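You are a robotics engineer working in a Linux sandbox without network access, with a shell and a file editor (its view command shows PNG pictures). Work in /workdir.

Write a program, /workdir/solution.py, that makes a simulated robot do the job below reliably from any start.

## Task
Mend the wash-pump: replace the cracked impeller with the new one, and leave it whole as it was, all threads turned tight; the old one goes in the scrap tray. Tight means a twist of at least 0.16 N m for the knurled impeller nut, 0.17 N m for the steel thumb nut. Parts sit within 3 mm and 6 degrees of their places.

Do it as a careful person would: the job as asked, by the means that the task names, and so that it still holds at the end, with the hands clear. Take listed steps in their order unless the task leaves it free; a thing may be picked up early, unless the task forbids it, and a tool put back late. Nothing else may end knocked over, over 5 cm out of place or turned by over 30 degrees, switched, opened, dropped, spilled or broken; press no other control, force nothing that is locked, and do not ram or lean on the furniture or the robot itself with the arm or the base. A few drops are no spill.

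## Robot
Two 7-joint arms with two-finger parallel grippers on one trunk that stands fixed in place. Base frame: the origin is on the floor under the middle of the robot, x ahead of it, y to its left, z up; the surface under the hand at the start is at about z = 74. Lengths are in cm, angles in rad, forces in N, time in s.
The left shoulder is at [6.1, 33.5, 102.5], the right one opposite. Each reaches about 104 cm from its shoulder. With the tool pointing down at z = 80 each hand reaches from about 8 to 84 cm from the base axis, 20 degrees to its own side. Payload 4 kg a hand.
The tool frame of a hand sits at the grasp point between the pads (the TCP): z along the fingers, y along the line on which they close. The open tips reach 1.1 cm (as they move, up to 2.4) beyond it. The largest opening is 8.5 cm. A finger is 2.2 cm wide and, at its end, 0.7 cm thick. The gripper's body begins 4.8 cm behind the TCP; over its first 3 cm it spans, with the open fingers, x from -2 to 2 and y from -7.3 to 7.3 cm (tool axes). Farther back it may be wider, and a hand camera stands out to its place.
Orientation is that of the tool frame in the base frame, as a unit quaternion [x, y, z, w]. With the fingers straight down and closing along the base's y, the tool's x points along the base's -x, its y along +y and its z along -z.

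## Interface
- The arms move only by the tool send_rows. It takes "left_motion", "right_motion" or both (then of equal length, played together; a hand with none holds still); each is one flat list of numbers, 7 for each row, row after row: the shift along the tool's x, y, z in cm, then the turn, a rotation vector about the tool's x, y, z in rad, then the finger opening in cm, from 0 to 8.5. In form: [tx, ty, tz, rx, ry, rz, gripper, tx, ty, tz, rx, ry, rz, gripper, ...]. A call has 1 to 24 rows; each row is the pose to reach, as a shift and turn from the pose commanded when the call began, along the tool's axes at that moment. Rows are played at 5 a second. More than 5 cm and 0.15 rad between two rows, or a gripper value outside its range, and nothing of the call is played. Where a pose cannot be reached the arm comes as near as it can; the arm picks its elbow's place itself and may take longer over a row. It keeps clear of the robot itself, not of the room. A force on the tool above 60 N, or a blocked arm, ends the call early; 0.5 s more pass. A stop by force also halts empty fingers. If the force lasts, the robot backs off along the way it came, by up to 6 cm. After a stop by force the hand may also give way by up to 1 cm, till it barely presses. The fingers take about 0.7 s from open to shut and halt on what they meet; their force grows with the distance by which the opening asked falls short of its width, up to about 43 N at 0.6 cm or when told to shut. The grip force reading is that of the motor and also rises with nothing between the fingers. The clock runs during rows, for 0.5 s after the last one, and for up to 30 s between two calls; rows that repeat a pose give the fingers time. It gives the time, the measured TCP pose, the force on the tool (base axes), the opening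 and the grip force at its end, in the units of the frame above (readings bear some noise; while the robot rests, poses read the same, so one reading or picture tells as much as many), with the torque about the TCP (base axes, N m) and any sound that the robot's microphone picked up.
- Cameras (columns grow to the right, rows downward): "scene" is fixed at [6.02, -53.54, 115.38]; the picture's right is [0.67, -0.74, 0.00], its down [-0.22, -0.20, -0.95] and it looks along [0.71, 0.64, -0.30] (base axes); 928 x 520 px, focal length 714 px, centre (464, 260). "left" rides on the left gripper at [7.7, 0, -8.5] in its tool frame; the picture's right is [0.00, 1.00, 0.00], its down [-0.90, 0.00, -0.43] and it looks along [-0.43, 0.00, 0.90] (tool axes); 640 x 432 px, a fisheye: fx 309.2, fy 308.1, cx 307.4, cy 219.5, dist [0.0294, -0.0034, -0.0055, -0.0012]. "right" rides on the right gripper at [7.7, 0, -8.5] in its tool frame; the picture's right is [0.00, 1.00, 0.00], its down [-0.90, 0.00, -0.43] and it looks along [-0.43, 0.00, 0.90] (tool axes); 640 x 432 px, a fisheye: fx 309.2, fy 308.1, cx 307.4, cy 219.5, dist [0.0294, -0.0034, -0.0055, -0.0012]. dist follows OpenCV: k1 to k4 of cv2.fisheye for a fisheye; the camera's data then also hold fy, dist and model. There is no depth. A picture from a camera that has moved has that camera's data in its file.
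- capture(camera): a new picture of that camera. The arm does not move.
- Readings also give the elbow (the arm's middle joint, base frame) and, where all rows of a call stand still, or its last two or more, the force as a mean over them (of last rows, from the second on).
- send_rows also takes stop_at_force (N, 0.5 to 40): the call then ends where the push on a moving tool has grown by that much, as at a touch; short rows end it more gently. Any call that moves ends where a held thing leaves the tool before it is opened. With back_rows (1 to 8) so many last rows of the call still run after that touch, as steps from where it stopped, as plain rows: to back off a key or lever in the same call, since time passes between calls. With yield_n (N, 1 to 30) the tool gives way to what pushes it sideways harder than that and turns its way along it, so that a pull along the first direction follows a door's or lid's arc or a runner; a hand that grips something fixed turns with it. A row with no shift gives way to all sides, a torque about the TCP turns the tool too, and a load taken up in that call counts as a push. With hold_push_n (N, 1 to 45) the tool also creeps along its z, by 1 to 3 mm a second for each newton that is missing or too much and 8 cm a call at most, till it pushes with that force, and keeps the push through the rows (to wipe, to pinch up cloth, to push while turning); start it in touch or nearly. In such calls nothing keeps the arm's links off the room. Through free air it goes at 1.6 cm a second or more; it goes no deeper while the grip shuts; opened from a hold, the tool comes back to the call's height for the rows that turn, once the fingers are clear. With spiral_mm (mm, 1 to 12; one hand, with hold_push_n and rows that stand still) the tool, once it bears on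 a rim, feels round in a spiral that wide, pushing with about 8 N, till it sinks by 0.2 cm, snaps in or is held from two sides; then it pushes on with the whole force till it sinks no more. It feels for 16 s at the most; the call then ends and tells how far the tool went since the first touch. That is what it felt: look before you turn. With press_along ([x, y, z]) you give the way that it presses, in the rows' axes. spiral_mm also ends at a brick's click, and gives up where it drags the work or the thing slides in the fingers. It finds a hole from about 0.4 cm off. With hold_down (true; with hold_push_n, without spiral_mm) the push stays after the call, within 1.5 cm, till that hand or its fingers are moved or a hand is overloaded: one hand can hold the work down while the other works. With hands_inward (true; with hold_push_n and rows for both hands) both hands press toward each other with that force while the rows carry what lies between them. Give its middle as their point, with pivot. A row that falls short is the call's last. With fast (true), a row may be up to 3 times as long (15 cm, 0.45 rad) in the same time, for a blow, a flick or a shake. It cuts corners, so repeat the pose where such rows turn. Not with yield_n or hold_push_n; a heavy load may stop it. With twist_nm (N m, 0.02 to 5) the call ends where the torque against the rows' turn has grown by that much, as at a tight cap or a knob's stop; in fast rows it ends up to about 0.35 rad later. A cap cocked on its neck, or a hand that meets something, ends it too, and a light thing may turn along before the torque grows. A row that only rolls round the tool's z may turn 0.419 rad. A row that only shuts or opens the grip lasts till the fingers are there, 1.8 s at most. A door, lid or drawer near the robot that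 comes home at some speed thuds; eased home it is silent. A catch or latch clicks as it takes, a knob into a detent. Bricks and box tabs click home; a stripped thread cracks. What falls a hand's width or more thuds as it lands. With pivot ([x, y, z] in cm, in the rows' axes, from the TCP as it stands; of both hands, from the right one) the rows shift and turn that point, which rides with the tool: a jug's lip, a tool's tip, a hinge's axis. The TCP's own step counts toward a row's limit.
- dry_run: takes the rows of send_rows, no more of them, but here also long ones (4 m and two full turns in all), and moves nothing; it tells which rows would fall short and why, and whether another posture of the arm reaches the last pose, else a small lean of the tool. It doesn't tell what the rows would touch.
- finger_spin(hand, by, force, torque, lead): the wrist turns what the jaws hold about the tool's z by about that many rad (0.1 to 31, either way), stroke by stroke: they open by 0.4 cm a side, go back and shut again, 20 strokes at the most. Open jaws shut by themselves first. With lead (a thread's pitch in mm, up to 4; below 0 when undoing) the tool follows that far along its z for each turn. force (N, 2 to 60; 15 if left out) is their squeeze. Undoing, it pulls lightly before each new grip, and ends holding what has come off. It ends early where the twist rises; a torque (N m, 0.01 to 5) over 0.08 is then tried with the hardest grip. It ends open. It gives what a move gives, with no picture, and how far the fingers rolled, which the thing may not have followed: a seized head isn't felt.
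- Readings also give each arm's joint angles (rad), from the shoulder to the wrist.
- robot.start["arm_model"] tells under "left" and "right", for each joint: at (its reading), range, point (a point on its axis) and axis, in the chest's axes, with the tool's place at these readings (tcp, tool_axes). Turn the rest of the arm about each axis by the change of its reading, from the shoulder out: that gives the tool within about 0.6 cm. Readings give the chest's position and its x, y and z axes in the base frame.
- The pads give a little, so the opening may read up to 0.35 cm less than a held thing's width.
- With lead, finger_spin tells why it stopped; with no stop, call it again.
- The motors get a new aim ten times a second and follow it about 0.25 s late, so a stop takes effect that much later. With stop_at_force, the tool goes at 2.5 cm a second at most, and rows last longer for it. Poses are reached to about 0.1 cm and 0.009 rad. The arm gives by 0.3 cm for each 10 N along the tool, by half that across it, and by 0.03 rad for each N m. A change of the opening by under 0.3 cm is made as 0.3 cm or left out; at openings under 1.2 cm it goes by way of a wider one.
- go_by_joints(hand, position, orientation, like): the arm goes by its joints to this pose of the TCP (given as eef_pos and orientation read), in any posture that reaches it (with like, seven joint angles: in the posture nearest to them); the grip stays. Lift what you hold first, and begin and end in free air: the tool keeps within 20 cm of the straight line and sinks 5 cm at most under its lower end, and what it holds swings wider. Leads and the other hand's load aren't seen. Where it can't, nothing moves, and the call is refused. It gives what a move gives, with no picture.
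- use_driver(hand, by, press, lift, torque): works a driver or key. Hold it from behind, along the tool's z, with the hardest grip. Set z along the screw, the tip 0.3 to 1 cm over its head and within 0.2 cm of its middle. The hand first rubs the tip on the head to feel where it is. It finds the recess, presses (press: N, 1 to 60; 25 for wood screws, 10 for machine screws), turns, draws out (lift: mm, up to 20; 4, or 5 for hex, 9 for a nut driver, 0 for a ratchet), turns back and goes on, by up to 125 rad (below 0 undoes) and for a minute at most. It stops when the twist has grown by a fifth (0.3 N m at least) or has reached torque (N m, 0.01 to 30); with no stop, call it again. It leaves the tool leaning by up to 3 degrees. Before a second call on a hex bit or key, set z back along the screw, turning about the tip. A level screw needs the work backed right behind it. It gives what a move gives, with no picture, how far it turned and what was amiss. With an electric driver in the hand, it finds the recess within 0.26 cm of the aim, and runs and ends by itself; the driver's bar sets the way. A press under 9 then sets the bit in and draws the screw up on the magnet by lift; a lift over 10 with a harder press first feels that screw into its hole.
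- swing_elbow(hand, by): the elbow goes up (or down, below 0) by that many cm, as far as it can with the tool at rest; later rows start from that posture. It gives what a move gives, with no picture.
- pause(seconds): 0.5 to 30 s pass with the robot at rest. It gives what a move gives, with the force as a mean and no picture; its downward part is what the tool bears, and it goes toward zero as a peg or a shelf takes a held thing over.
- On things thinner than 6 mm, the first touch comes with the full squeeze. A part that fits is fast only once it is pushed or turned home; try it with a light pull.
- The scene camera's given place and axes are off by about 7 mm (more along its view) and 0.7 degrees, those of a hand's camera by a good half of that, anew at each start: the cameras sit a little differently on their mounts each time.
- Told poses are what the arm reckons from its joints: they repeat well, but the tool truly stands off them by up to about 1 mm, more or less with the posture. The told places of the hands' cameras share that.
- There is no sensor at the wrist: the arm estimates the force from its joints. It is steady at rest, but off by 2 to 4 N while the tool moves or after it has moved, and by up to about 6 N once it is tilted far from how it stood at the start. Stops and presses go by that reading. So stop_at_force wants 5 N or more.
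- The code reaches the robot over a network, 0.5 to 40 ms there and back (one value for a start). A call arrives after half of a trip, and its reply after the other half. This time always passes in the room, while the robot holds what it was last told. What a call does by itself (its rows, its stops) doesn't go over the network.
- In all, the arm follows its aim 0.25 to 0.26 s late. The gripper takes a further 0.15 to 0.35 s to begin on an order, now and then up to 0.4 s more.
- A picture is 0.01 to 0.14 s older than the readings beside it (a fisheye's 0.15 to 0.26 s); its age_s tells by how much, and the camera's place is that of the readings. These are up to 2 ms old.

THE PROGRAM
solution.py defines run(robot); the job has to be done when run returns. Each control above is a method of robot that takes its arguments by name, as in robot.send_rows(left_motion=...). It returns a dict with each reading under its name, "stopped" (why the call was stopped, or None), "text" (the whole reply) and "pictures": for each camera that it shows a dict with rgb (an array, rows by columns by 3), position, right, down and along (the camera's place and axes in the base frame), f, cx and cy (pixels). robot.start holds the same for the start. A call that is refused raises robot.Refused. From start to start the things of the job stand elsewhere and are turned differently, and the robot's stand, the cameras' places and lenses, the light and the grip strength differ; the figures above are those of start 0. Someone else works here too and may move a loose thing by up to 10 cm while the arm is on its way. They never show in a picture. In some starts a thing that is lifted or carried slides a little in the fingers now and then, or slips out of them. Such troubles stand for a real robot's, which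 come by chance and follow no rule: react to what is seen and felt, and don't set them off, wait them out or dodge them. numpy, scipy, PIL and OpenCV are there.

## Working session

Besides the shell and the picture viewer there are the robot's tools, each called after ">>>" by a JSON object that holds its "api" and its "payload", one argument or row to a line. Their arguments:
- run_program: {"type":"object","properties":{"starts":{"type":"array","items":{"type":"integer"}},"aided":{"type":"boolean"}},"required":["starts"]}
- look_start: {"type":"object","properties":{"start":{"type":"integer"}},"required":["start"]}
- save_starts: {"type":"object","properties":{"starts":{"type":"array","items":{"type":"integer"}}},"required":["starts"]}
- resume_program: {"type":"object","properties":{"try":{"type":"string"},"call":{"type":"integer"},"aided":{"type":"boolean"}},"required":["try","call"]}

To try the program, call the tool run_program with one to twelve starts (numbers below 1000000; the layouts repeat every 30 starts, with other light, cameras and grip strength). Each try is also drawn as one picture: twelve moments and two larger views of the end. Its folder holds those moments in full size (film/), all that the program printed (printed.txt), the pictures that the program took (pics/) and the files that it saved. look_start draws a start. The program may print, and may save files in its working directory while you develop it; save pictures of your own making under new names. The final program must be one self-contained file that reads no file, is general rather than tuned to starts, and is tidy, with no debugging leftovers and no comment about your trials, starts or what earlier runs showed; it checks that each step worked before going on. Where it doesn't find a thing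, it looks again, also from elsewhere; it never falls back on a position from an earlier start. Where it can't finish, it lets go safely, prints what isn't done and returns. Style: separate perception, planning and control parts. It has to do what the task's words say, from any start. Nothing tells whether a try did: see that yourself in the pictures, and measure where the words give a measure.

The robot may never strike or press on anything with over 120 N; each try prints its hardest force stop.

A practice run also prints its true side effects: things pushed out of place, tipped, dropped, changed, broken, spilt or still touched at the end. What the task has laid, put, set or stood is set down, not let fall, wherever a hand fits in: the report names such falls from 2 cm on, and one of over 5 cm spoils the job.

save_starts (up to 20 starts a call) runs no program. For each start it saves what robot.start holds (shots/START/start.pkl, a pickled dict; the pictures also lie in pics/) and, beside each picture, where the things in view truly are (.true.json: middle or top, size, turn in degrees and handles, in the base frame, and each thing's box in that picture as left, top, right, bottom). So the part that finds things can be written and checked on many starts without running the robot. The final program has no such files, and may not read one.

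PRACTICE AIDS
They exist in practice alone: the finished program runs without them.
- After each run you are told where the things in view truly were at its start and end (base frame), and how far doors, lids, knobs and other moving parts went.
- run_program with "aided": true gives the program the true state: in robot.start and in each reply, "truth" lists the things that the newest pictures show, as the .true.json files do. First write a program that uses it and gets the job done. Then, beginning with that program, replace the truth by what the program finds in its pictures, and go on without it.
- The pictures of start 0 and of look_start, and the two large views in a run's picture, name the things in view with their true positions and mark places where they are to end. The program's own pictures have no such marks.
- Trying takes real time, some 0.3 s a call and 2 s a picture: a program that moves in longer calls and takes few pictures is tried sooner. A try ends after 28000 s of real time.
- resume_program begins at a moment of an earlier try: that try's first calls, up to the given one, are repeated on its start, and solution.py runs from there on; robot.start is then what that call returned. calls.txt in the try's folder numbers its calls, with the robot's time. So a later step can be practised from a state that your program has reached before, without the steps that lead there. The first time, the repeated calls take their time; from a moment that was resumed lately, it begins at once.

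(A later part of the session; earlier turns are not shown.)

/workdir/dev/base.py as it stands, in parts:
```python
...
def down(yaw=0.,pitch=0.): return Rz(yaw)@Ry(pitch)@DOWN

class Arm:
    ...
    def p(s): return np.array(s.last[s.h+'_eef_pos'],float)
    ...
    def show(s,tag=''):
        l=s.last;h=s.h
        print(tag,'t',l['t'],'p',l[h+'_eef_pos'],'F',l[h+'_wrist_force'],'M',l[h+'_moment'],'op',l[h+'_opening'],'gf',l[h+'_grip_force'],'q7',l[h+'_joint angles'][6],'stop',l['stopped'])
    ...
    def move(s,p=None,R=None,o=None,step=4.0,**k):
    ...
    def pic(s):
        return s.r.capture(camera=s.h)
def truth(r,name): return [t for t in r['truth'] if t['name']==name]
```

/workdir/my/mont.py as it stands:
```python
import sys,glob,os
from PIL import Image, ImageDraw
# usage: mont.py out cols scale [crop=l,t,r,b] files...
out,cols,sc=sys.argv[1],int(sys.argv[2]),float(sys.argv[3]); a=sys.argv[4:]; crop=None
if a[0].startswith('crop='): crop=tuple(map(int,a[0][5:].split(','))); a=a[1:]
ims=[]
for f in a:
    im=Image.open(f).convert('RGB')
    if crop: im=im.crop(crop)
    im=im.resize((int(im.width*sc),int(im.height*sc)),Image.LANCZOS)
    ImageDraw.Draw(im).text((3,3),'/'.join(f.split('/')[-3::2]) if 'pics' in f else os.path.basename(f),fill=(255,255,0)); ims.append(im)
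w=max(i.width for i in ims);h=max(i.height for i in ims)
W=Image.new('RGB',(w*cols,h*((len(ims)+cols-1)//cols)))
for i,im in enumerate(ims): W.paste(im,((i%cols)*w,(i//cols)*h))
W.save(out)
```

View /workdir/my/a.png

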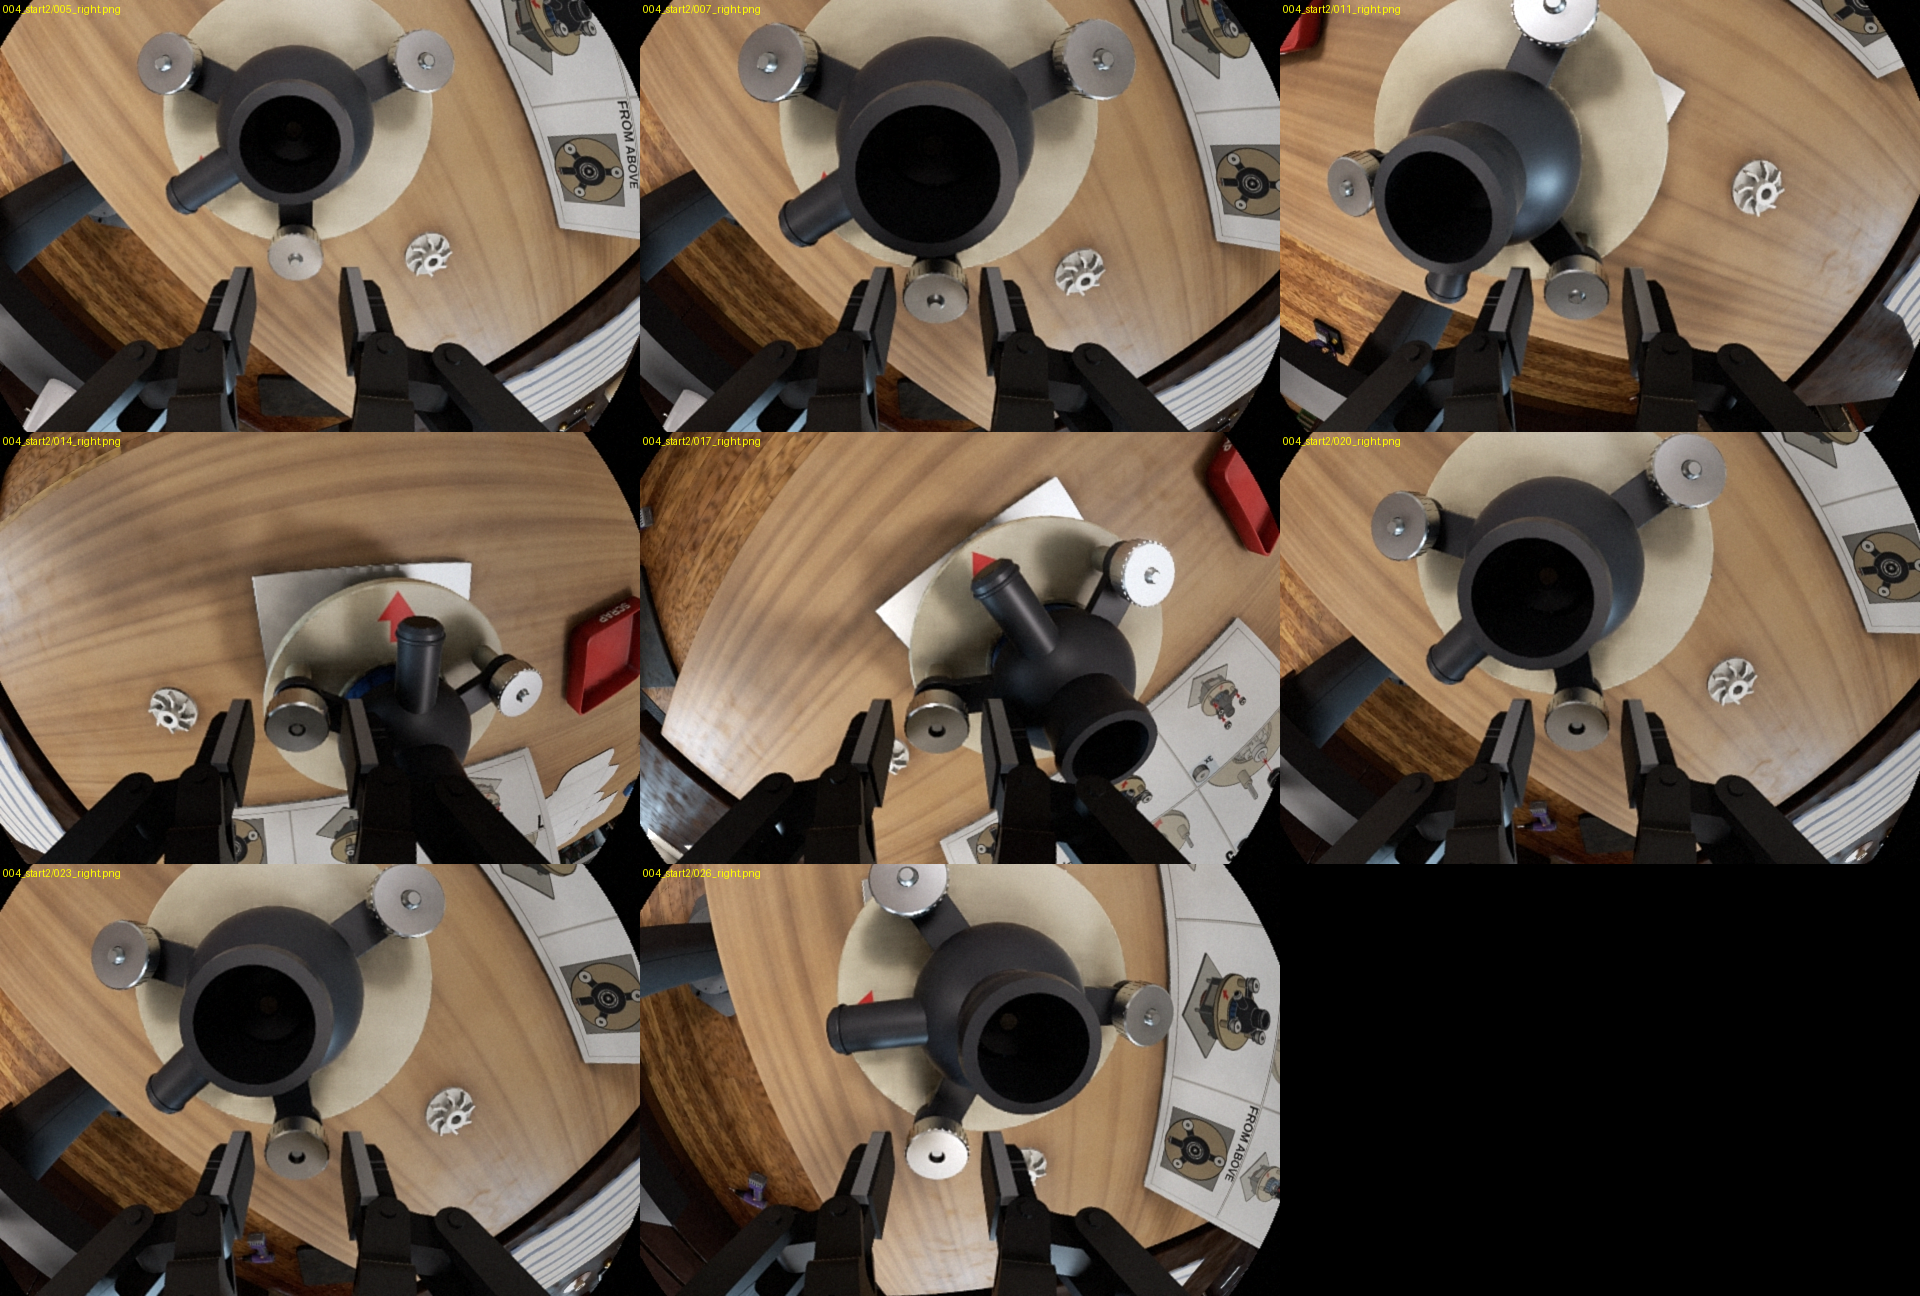

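View /workdir/runs/004_start2/film.png

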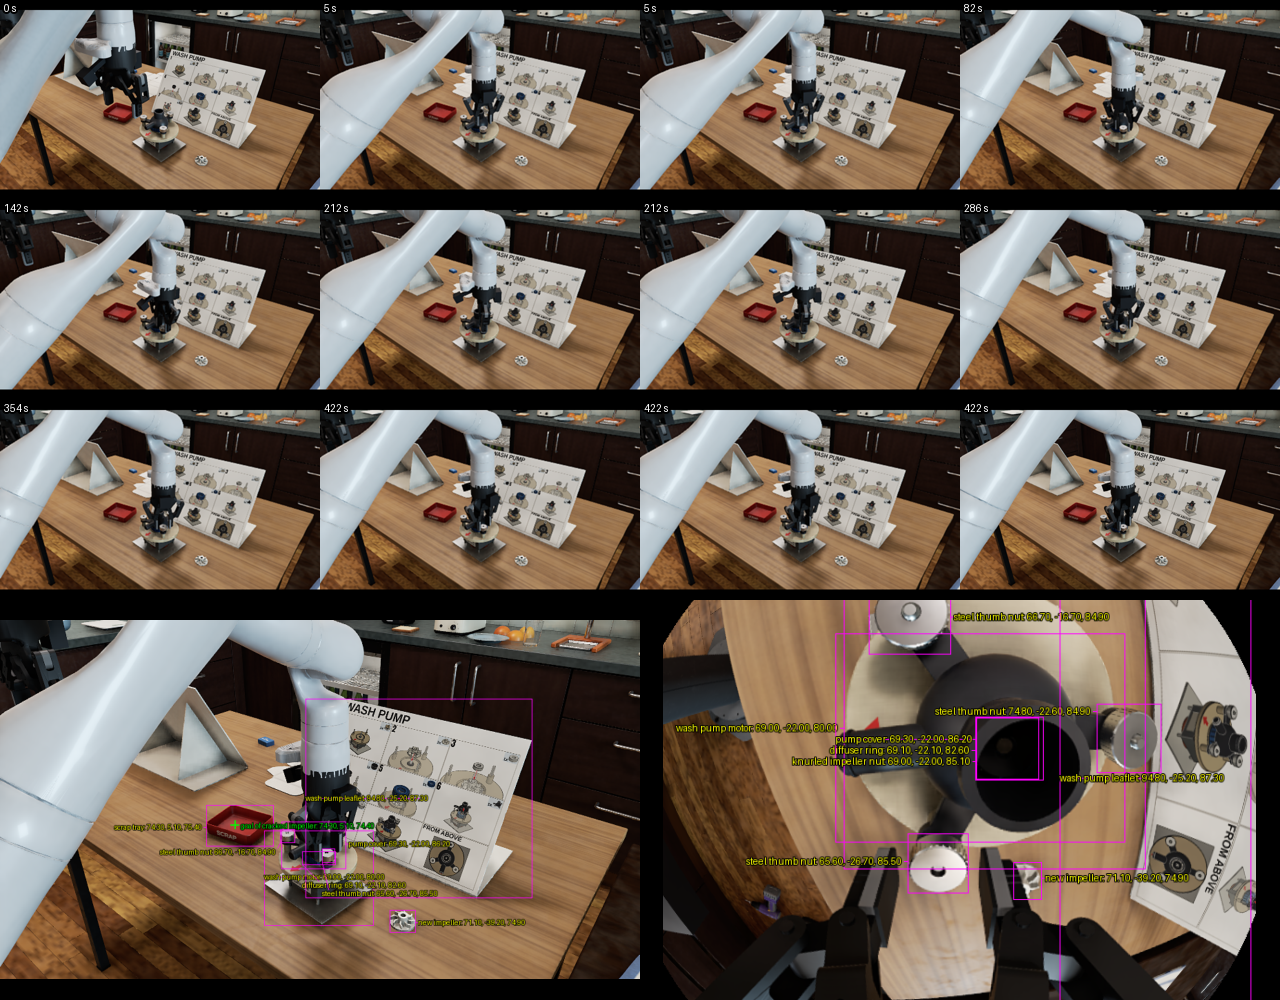

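```bash
cd /workdir; cat > dev/e3.py <<'EOF'
def brief(r):
    return ' | '.join(l for l in r['text'].split('\n') if not l.startswith(('left_','chest','right_','t:')))
def tn(r,name,i=0):
    t=truth(r,name)
    return [(x['centre'],x['yaw'],x['tilt']) for x in t]
def run(robot):
    st={'last':robot.start}
    A=Arm(robot,'right',st)
    c=np.array(truth(robot.start,'diffuser ring')[0]['centre'])
    nuts=[np.array(t['centre']) for t in truth(robot.start,'steel thumb nut')]
    t0=time.time()
    for o in (0.0,2.4,4.2,6.0,8.5):
        A.move([c[0]-8,c[1]+15,100 if o==0 else 77],down(),o)
        A.move([c[0]-8,c[1]+15,77],down(),o); A.pic()
        r=A.move([c[0]-8,c[1]+15,74.5],down(),stop_at_force=6,step=0.2); A.show('touch %s'%o); print(brief(r))
    A.move([c[0]-8,c[1]+15,97],down(),3.4)
    n=nuts[2]; yaw=-4.9
    A.move([n[0],n[1],97],down(-2.5),3.4)
    A.move([n[0],n[1],89.5],down(yaw)); A.move([n[0],n[1],89.5],down(yaw)); A.show(); A.pic()
    r=A.move([n[0],n[1],86.7],down(yaw),stop_at_force=8); A.show();  A.pic()
    print(time.time()-t0)
    K=11;d=0.418
    for k in range(14):
        rows=[[0,0,0,0,0,0,1.9]]+[[0,0,0,0,0,-d*i,1.9] for i in range(1,K+1)]
        r=A.rows(rows); A.show('spin'); print(brief(r), round(time.time()-t0), tn(r,'steel thumb nut')[-1], tn(r,'wash pump motor'))
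        if k>=7:
            z=A.p[2]
            r=A.rows([[0,0,-0.3,0,0,0,1.9]]); A.show('pull'); print(tn(r,'steel thumb nut')[-1], tn(r,'wash pump motor'))
            if tn(r,'steel thumb nut')[-1][0][2]>84.9+(k+1)*0.073+0.15: break
            r=A.rows([[0,0,0.3,0,0,0,1.9]])
        rows=[[0,0,0,0,0,0,3.3],[0,0,-0.073,0,0,0,3.3]]+[[0,0,-0.073,0,0,d*i,3.3] for i in range(1,K+1)]
        r=A.rows(rows); A.show('back')
    A.pic()
EOF
cat dev/base.py dev/e3.py > solution.py; (for i in $(seq 1 12); do sleep 10; top -b -n1 | head -12 | tail -6 | cut -c1-100; done > my/top.txt 2>&1 &)
```

```text
(no output)
```

>>> {"api": "run_program", "payload": {
  "starts": [2,4],
  "aided": true
}}

```text
start 2: the program ran to its end; ended at 191 s after 70 calls; force stops 0; side effects: none; picture: runs/005_start2/film.png
truly, at the start (base frame, cm): wash pump motor middle [69.0, -22.0, 80.0], turned -96.0 degrees; new impeller middle [71.1, -39.2, 74.9], turned -81.0 degrees; diffuser ring middle [69.0, -22.0, 82.6], turned -96.0 degrees; pump cover middle [69.3, -22.0, 86.2], turned -96.0 degrees; steel thumb nut middle [74.8, -22.6, 84.9], turned -96.0 degrees; steel thumb nut middle [66.7, -16.7, 84.9], turned -96.0 degrees; steel thumb nut middle [65.6, -26.7, 84.9], turned -96.0 degrees; scrap top [74.3, 5.1, 74.4], turned -79.0 degrees
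truly, at the end (base frame, cm): wash pump motor middle [69.0, -22.0, 80.0], turned -96.0 degrees; new impeller middle [71.1, -39.2, 74.9], turned -81.0 degrees; diffuser ring middle [69.1, -22.1, 82.6], turned -95.0 degrees; pump cover middle [69.3, -22.0, 86.2], turned -96.0 degrees; steel thumb nut middle [74.8, -22.6, 84.9], turned -96.0 degrees; steel thumb nut middle [66.7, -16.7, 84.9], turned -96.0 degrees; steel thumb nut middle [65.7, -26.8, 85.5], turned -121.0 degrees; scrap top [74.3, 5.1, 74.4], turned -79.0 degrees; wash pump leaflet middle [94.8, -25.2, 87.3], turned -89.0 degrees; scrap tray middle [74.3, 5.1, 75.4], turned -79.0 degrees
truly, parts that move: white mailer tuck flap turns from 90 (shut) to 0 (open) degrees: -0 at the start, -0 to -0 on the way, -0 at the end; white mailer left lid wing turns from 90 (shut) to 0 (open) degrees: 0 at the start, 0 to 0 on the way, 0 at the end
.0, 0) [([69.0, -22.0, 80.0], -96.0, 0)]
pull t 137.3 p [65.55, -26.62, 87.55] F [-2.0, 1.0, 2.8] M [0.38, 0.14, 0.01] op 2.48 gf 19.5 q7 2.248 stop None
([65.7, -26.7, 85.7], -64.0, 0) [([69.0, -22.0, 80.0], -96.0, 0)]
back t 143.4 p [65.71, -26.78, 87.43] F [-0.3, -1.7, 2.7] M [0.33, -0.24, 0.19] op 3.28 gf 0.0 q7 -1.367 stop None
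spin t 148.2 p [65.46, -26.56, 87.46] F [-4.7, 1.6, 2.2] M [0.2, 0.23, -0.01] op 2.4 gf 18.1 q7 2.243 stop None
right joints allow a turn about the tool's z of: [6.283, -0.873] 311 ([65.7, -26.7, 85.5], -159.0, 0) [([69.0, -22.0, 80.0], -96.0, 0)]
pull t 148.9 p [65.47, -26.59, 87.66] F [-5.0, 2.1, -0.1] M [0.16, -0.06, -0.05] op 2.4 gf 18.3 q7 2.244 stop None
([65.7, -26.7, 85.7], -160.0, 0) [([69.1, -22.0, 80.0], -96.0, 0)]
back t 154.9 p [65.68, -26.75, 87.52] F [-1.1, -3.1, 4.5] M [0.39, -0.26, 0.09] op 3.32 gf 0.0 q7 -1.344 stop None
spin t 159.8 p [65.56, -26.61, 87.55] F [-5.0, 1.5, 3.3] M [0.3, -0.2, -0.16] op 2.4 gf 18.3 q7 2.224 stop None
right joints allow a turn about the tool's z of: [6.283, -0.873] 342 ([65.7, -26.7, 85.5], 93.0, 0) [([69.1, -22.0, 80.0], -96.0, 0)]
pull t 160.5 p [65.57, -26.63, 87.74] F [-4.6, 3.0, 2.3] M [0.05, -0.27, -0.1] op 2.4 gf 18.3 q7 2.225 stop None
([65.7, -26.8, 85.7], 93.0, 0) [([69.1, -22.0, 80.0], -96.0, 0)]
back t 167.3 p [65.64, -26.8, 87.61] F [-0.7, -1.5, 3.2] M [0.2, -0.21, 0.12] op 3.32 gf 0.1 q7 -1.349 stop None
spin t 172.2 p [65.53, -26.61, 87.61] F [-6.3, 1.3, 4.3] M [0.2, -0.21, 0.09] op 2.48 gf 18.4 q7 2.206 stop None
right joints allow a turn about the tool's z of: [6.283, -0.873] 375 ([65.7, -26.7, 85.5], -6.0, 0) [([69.1, -22.0, 80.0], -96.0, 0)]
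pull t 172.9 p [65.62, -26.65, 87.88] F [-2.7, 1.4, 2.5] M [0.09, -0.02, 0.04] op 2.44 gf 17.7 q7 2.208 stop None
([65.7, -26.8, 85.8], -10.0, 0) [([69.1, -22.0, 80.0], -96.0, 0)]
back t 179.2 p [65.66, -26.77, 87.63] F [-0.9, -1.5, 2.8] M [0.1, -0.17, 0.13] op 3.32 gf 0.0 q7 -1.367 stop None
spin t 184.0 p [65.63, -26.68, 87.62] F [-2.4, 1.9, 4.4] M [0.53, -0.01, 0.16] op 2.48 gf 18.5 q7 2.236 stop None
right joints allow a turn about the tool's z of: [6.283, -0.873] 407 ([65.7, -26.8, 85.5], -113.0, 0) [([69.0, -22.0, 80.0], -96.0, 0)]
pull t 184.7 p [65.61, -26.7, 87.88] F [-0.4, 2.0, 2.1] M [0.5, -0.11, 0.14] op 2.48 gf 19.2 q7 2.234 stop None
([65.7, -26.8, 85.8], -113.0, 0) [([69.0, -22.0, 80.0], -96.0, 0)]
back t 190.5 p [65.68, -26.81, 87.71] F [0.7, -1.2, 3.0] M [0.09, 0.09, 0.09] op 3.28 gf 0.1 q7 -1.386 stop None

start 4: the program ran to its end; ended at 186 s after 70 calls; force stops 0; side effects: none; picture: runs/005_start4/film.png
truly, at the start (base frame, cm): wash pump motor middle [70.2, -17.2, 80.0], turned -123.0 degrees; new impeller middle [62.8, -41.9, 74.9], turned -107.0 degrees; diffuser ring middle [70.2, -17.2, 82.6], turned -123.0 degrees; pump cover middle [70.4, -17.3, 86.2], turned -123.0 degrees; steel thumb nut middle [75.0, -20.3, 84.9], turned -123.0 degrees; steel thumb nut middle [70.5, -11.4, 84.9], turned -123.0 degrees; steel thumb nut middle [65.0, -19.9, 84.9], turned -123.0 degrees; scrap top [74.5, 7.1, 74.4], turned -87.0 degrees
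truly, at the end (base frame, cm): wash pump motor middle [70.1, -17.2, 80.0], turned -122.0 degrees; new impeller middle [62.8, -41.9, 74.9], turned -107.0 degrees; diffuser ring middle [70.1, -17.2, 82.6], turned -122.0 degrees; pump cover middle [70.4, -17.4, 86.2], turned -122.0 degrees; steel thumb nut middle [75.0, -20.3, 84.9], turned -122.0 degrees; steel thumb nut middle [70.4, -11.4, 84.9], turned -122.0 degrees; steel thumb nut middle [65.0, -19.9, 85.5], turned -131.0 degrees; scrap top [74.5, 7.1, 74.4], turned -87.0 degrees; wash pump leaflet middle [93.8, -33.1, 87.3], turned -92.0 degrees; scrap tray middle [74.5, 7.1, 75.4], turned -87.0 degrees
truly, parts that move: white mailer tuck flap turns from 90 (shut) to 0 (open) degrees: -0 at the start, -0 to -0 on the way, -0 at the end; white mailer left lid wing turns from 90 (shut) to 0 (open) degrees: 0 at the start, 0 to 0 on the way, 0 at the end; white mailer lid turns from 90 (shut) to 0 (open) degrees: -0 at the start, -0 to -0 on the way, -0 at the end
-17.2, 80.0], -123.0, 0)]
pull t 134.4 p [64.96, -19.87, 87.46] F [2.1, 2.1, -1.3] M [0.28, -0.07, -0.01] op 2.48 gf 25.1 q7 2.096 stop None
([65.0, -19.9, 85.6], -104.0, 0) [([70.2, -17.2, 80.0], -123.0, 0)]
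back t 140.1 p [64.94, -19.89, 87.39] F [0.3, 0.0, -0.5] M [0.04, 0.11, -0.02] op 3.29 gf 0.1 q7 -1.461 stop None
spin t 145.0 p [64.93, -19.86, 87.42] F [-1.2, 2.5, 0.7] M [0.04, 0.06, 0.11] op 2.39 gf 25.2 q7 2.107 stop None
right joints allow a turn about the tool's z of: [6.109, -1.047] 296 ([65.0, -19.9, 85.5], 161.0, 0) [([70.2, -17.2, 80.0], -123.0, 0)]
pull t 145.7 p [64.93, -19.9, 87.58] F [-2.0, 1.8, 0.3] M [0.0, 0.08, -0.03] op 2.39 gf 24.7 q7 2.108 stop None
([65.0, -20.0, 85.7], 161.0, 0) [([70.1, -17.2, 80.0], -123.0, 0)]
back t 151.5 p [64.93, -19.93, 87.48] F [-1.0, -0.7, 0.0] M [0.11, -0.06, 0.01] op 3.31 gf 0.0 q7 -1.466 stop None
spin t 156.6 p [65.0, -19.9, 87.44] F [-0.4, 1.2, 0.5] M [-0.11, 0.0, -0.01] op 2.44 gf 24.2 q7 2.124 stop None
right joints allow a turn about the tool's z of: [6.109, -1.047] 322 ([65.0, -19.9, 85.5], 63.0, 0) [([70.1, -17.2, 80.0], -122.0, 0)]
pull t 157.3 p [64.97, -19.91, 87.77] F [-0.2, 0.8, -1.2] M [-0.03, 0.07, -0.02] op 2.44 gf 24.3 q7 2.122 stop None
([65.0, -19.9, 85.8], 63.0, 0) [([70.1, -17.2, 80.0], -122.0, 0)]
back t 163.1 p [64.97, -19.9, 87.53] F [-0.9, -1.3, -0.8] M [0.13, -0.22, -0.03] op 3.36 gf 0.0 q7 -1.466 stop None
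spin t 168.0 p [64.99, -19.9, 87.56] F [-0.3, 0.7, -0.7] M [0.15, -0.07, -0.13] op 2.48 gf 25.8 q7 2.108 stop None
right joints allow a turn about the tool's z of: [6.109, -1.047] 348 ([65.0, -19.9, 85.5], -34.0, 0) [([70.1, -17.2, 80.0], -122.0, 0)]
pull t 168.7 p [65.0, -19.91, 87.83] F [-0.9, 0.1, -1.3] M [0.0, -0.06, -0.01] op 2.48 gf 25.5 q7 2.108 stop None
([65.0, -20.0, 85.8], -34.0, 0) [([70.1, -17.2, 80.0], -122.0, 0)]
back t 174.4 p [64.92, -19.86, 87.56] F [0.1, -1.3, 0.0] M [0.1, 0.07, 0.12] op 3.29 gf 0.0 q7 -1.477 stop None
spin t 179.4 p [65.0, -19.88, 87.66] F [0.4, 0.7, 2.4] M [-0.01, 0.08, -0.1] op 2.44 gf 24.8 q7 2.136 stop None
right joints allow a turn about the tool's z of: [6.109, -1.047] 374 ([65.0, -19.9, 85.5], -131.0, 0) [([70.1, -17.2, 80.0], -122.0, 0)]
pull t 180.2 p [64.96, -19.89, 87.8] F [0.0, 0.9, -1.2] M [0.04, 0.07, -0.11] op 2.44 gf 24.0 q7 2.135 stop None
([65.0, -19.9, 85.6], -131.0, 0) [([70.1, -17.2, 80.0], -122.0, 0)]
back t 185.9 p [64.95, -19.93, 87.64] F [-0.1, -1.1, -0.9] M [0.1, -0.01, 0.05] op 3.36 gf 0.0 q7 -1.461 stop None
```

```bash
cd /workdir; cut -c1-220 runs/005_start2/printed.txt | head -48; head -30 my/top.txt; ls -la --time-style=full-iso runs/005_start*/printed.txt runs/005_start*/solution.py;  p=runs/005_start2/pics; python3 my/mont.py my/a.png 3 1.0 $(ls $p/*right.png | tail -8)
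```

```text
touch 0.0 t 5.6 p [61.02, -7.03, 76.34] F [-1.1, 1.0, 3.9] M [-0.37, -0.26, 0.11] op 0.0 gf 29.2 q7 2.126 stop stopped in row 6 (right hand): the force on the tool changed by as much as was asked; the commanded pose now 
right joints allow a turn about the tool's z of: [5.934, -1.047] | stopped in row 6 (right hand): the force on the tool changed by as much as was asked; the commanded pose now lies on the row's line, as far along as the 
touch 2.4 t 9.4 p [61.03, -7.0, 76.32] F [-0.4, 0.0, 4.4] M [-0.13, -0.03, 0.22] op 2.4 gf 0.1 q7 2.128 stop stopped in row 7 (right hand): the force on the tool changed by as much as was asked; the commanded pose now li
right joints allow a turn about the tool's z of: [5.76, -1.047] | stopped in row 7 (right hand): the force on the tool changed by as much as was asked; the commanded pose now lies on the row's line, as far along as the t
touch 4.2 t 13.4 p [60.92, -6.99, 76.17] F [0.9, -1.5, 1.5] M [0.14, 0.12, 0.04] op 4.2 gf 0.1 q7 2.128 stop stopped in row 8 (right hand): the force on the tool changed by as much as was asked; the commanded pose now li
right joints allow a turn about the tool's z of: [5.76, -1.047] | stopped in row 8 (right hand): the force on the tool changed by as much as was asked; the commanded pose now lies on the row's line, as far along as the t
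touch 6.0 t 17.8 p [61.0, -7.04, 75.85] F [0.5, -1.2, 3.9] M [0.06, 0.11, 0.15] op 6.0 gf 0.1 q7 2.122 stop stopped in row 10 (right hand): the force on the tool changed by as much as was asked; the commanded pose now li
right joints allow a turn about the tool's z of: [5.76, -1.047] | stopped in row 10 (right hand): the force on the tool changed by as much as was asked; the commanded pose now lies on the row's line, as far along as the 
touch 8.5 t 22.9 p [61.08, -6.94, 75.04] F [-0.3, -1.7, 4.7] M [0.25, -0.1, 0.03] op 8.52 gf 0.5 q7 2.124 stop stopped in row 13 (right hand): the force on the tool changed by as much as was asked; the commanded pose now
right joints allow a turn about the tool's z of: [5.76, -1.047] | stopped in row 13 (right hand): the force on the tool changed by as much as was asked; the commanded pose now lies on the row's line, as far along as the 
 t 35.1 p [65.57, -26.72, 89.46] F [1.6, -1.7, 4.1] M [0.25, 0.29, 0.02] op 3.4 gf 0.1 q7 -1.922 stop None
 t 36.7 p [65.56, -26.72, 86.73] F [-0.2, -0.9, 3.2] M [0.03, -0.13, 0.02] op 3.4 gf 0.1 q7 -1.929 stop None
37.978792905807495
spin t 42.1 p [65.6, -26.59, 86.79] F [-2.0, 1.5, 6.0] M [0.1, 0.1, 0.09] op 2.36 gf 17.8 q7 2.173 stop None
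right joints allow a turn about the tool's z of: [6.283, -0.873] 58 ([65.6, -26.7, 84.9], 163.0, 0) [([69.0, -22.0, 80.0], -96.0, 0)]
back t 47.3 p [65.62, -26.71, 86.85] F [0.8, -0.6, 2.2] M [0.0, 0.02, 0.06] op 3.32 gf 0.2 q7 -1.33 stop None
spin t 52.1 p [65.76, -26.65, 86.84] F [2.3, 2.1, 3.1] M [0.01, 0.09, 0.01] op 2.4 gf 18.7 q7 2.215 stop None
right joints allow a turn about the tool's z of: [6.283, -0.873] 86 ([65.6, -26.7, 85.0], 56.0, 0) [([69.0, -22.0, 80.0], -96.0, 0)]
back t 58.0 p [65.64, -26.86, 86.85] F [-0.8, -0.7, 2.0] M [-0.16, -0.07, 0.0] op 3.32 gf 0.1 q7 -1.33 stop None
spin t 62.8 p [65.65, -26.61, 86.92] F [-2.3, 1.9, 1.3] M [0.03, 0.08, 0.1] op 2.4 gf 19.3 q7 2.217 stop None
right joints allow a turn about the tool's z of: [6.283, -0.873] 111 ([65.6, -26.7, 85.1], -52.0, 0) [([69.0, -22.0, 80.0], -96.0, 0)]
back t 68.3 p [65.64, -26.84, 86.93] F [0.7, -1.8, 3.7] M [0.19, 0.06, 0.21] op 3.32 gf 0.0 q7 -1.332 stop None
spin t 73.4 p [65.68, -26.64, 86.96] F [-1.2, 1.6, 2.4] M [0.29, -0.18, 0.11] op 2.4 gf 19.0 q7 2.218 stop None
right joints allow a turn about the tool's z of: [6.283, -0.873] 136 ([65.6, -26.7, 85.2], -160.0, 0) [([69.0, -22.0, 80.0], -96.0, 0)]
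back t 78.5 p [65.72, -26.73, 87.04] F [-1.0, 1.0, 3.1] M [-0.21, -0.1, -0.09] op 3.32 gf 0.0 q7 -1.332 stop None
spin t 83.2 p [65.7, -26.63, 87.09] F [-1.8, 4.3, 3.4] M [-0.16, -0.24, 0.08] op 2.4 gf 19.2 q7 2.189 stop None
right joints allow a turn about the tool's z of: [6.283, -0.873] 159 ([65.6, -26.7, 85.2], 92.0, 0) [([69.0, -22.0, 80.0], -96.0, 0)]
back t 88.3 p [65.69, -26.75, 87.07] F [-1.0, -1.6, 2.4] M [0.05, -0.34, 0.04] op 3.32 gf 0.1 q7 -1.365 stop None
spin t 93.2 p [65.67, -26.63, 87.13] F [-0.9, 2.8, 3.9] M [0.08, -0.06, 0.03] op 2.4 gf 19.2 q7 2.236 stop None
right joints allow a turn about the tool's z of: [6.283, -0.873] 179 ([65.6, -26.7, 85.3], -16.0, 0) [([69.0, -22.0, 80.0], -96.0, 0)]
back t 98.2 p [65.64, -26.77, 87.14] F [-0.8, -2.4, 1.9] M [0.31, -0.16, 0.0] op 3.32 gf 0.1 q7 -1.339 stop None
spin t 103.1 p [65.68, -26.64, 87.17] F [-0.7, 3.0, 2.6] M [-0.08, -0.16, 0.08] op 2.4 gf 19.7 q7 2.213 stop None
right joints allow a turn about the tool's z of: [6.283, -0.873] 200 ([65.6, -26.7, 85.4], -123.0, 0) [([69.0, -22.0, 80.0], -96.0, 0)]
back t 108.3 p [65.65, -26.8, 87.24] F [-0.6, -1.4, 2.5] M [0.25, -0.14, -0.06] op 3.32 gf 0.1 q7 -1.347 stop None
spin t 113.5 p [65.69, -26.64, 87.29] F [-1.6, 2.9, 0.5] M [-0.11, -0.18, 0.01] op 2.4 gf 19.0 q7 2.194 stop None
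right joints allow a turn about the tool's z of: [6.283, -0.873] 221 ([65.6, -26.7, 85.4], 128.0, 0) [([69.0, -22.0, 80.0], -96.0, 0)]
pull t 114.2 p [65.69, -26.64, 87.29] F [-0.8, 2.9, -3.4] M [-0.09, -0.27, 0.01] op 2.4 gf 19.5 q7 2.196 stop None
([65.6, -26.7, 85.4], 128.0, 0) [([69.0, -22.0, 80.0], -96.0, 0)]
back t 119.9 p [65.67, -26.76, 87.34] F [-0.3, -0.9, 3.1] M [0.16, -0.11, 0.15] op 3.32 gf 0.0 q7 -1.36 stop None
spin t 124.8 p [65.54, -26.59, 87.3] F [-4.2, 1.2, 3.3] M [0.04, 0.04, 0.19] op 2.48 gf 21.4 q7 2.229 stop None
right joints allow a turn about the tool's z of: [6.283, -0.873] 250 ([65.7, -26.7, 85.5], 31.0, 0) [([69.0, -22.0, 80.0], -96.0, 0)]
pull t 125.5 p [65.54, -26.6, 87.5] F [-4.0, 2.1, 0.6] M [0.08, -0.12, 0.05] op 2.48 gf 21.9 q7 2.227 stop None
([65.7, -26.7, 85.6], 31.0, 0) [([69.0, -22.0, 80.0], -96.0, 0)]
back t 131.7 p [65.68, -26.79, 87.34] F [0.7, 0.0, 2.6] M [-0.03, 0.1, 0.04] op 3.28 gf 0.0 q7 -1.379 stop None
spin t 136.6 p [65.53, -26.6, 87.4] F [-2.4, 1.4, 4.7] M [0.18, 0.22, 0.11] op 2.48 gf 19.0 q7 2.248 stop None
right joints allow a turn about the tool's z of: [6.283, -0.873] 281 ([65.7, -26.7, 85.6], -64.0, 0) [([69.0, -22.0, 80.0], -96.0, 0)]
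pull t 137.3 p [65.55, -26.62, 87.55] F [-2.0, 1.0, 2.8] M [0.38, 0.14, 0.01] op 2.48 gf 19.5 q7 2.248 stop None
([65.7, -26.7, 85.7], -64.0, 0) [([69.0, -22.0, 80.0], -96.0, 0)]
  PID USER      PR  NI    VIRT    RES    SHR S  %CPU  %MEM     TIME+ COMMAND
  443 root      20   0   32932  18620   5504 S   5.0   0.5   0:12.53 python3.13
    1 root      10 -10   64696  12880  10196 S   0.0   0.3   0:17.60 process_a+
    2 root      20   0       0      0      0 S   0.0   0.0   0:00.00 kthreadd
    3 root      20   0       0      0      0 S   0.0   0.0   0:00.00 pool_work+
    4 root       0 -20       0      0      0 I   0.0   0.0   0:00.00 kworker/R+
  PID USER      PR  NI    VIRT    RES    SHR S  %CPU  %MEM     TIME+ COMMAND
    1 root      10 -10   64696  12880  10196 S   0.0   0.3   0:17.62 process_a+
    2 root      20   0       0      0      0 S   0.0   0.0   0:00.00 kthreadd
    3 root      20   0       0      0      0 S   0.0   0.0   0:00.00 pool_work+
    4 root       0 -20       0      0      0 I   0.0   0.0   0:00.00 kworker/R+
    5 root       0 -20       0      0      0 I   0.0   0.0   0:00.00 kworker/R+
  PID USER      PR  NI    VIRT    RES    SHR S  %CPU  %MEM     TIME+ COMMAND
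    1 root      10 -10   66408  14212  10196 S   0.0   0.3   0:17.67 process_a+
    2 root      20   0       0      0      0 S   0.0   0.0   0:00.00 kthreadd
    3 root      20   0       0      0      0 S   0.0   0.0   0:00.00 pool_work+
    4 root       0 -20       0      0      0 I   0.0   0.0   0:00.00 kworker/R+
    5 root       0 -20       0      0      0 I   0.0   0.0   0:00.00 kworker/R+
  PID USER      PR  NI    VIRT    RES    SHR S  %CPU  %MEM     TIME+ COMMAND
 1475 root      20   0       0      0      0 I   4.9   0.0   0:00.18 kdamond.0
    1 root      10 -10   67036  14536  10196 S   0.0   0.4   0:17.74 process_a+
    2 root      20   0       0      0      0 S   0.0   0.0   0:00.00 kthreadd
    3 root      20   0       0      0      0 S   0.0   0.0   0:00.00 pool_work+
    4 root       0 -20       0      0      0 I   0.0   0.0   0:00.00 kworker/R+
  PID USER      PR  NI    VIRT    RES    SHR S  %CPU  %MEM     TIME+ COMMAND
    1 root      10 -10   67532  15040  10196 S   0.0   0.4   0:17.79 process_a+
    2 root      20   0       0      0      0 S   0.0   0.0   0:00.00 kthreadd
    3 root      20   0       0      0      0 S   0.0   0.0   0:00.00 pool_work+
    4 root       0 -20       0      0      0 I   0.0   0.0   0:00.00 kworker/R+
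    5 root       0 -20       0      0      0 I   0.0   0.0   0:00.00 kworker/R+
-rw-r--r-- 1 agent agent 9035 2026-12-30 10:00:49.206722249 +0000 runs/005_start2/printed.txt
-rw-r--r-- 1 agent agent 3682 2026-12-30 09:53:50.595595716 +0000 runs/005_start2/solution.py
-rw-r--r-- 1 agent agent 9085 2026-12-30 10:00:19.766787100 +0000 runs/005_start4/printed.txt
-rw-r--r-- 1 agent agent 3682 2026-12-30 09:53:54.386996680 +0000 runs/005_start4/solution.py
```

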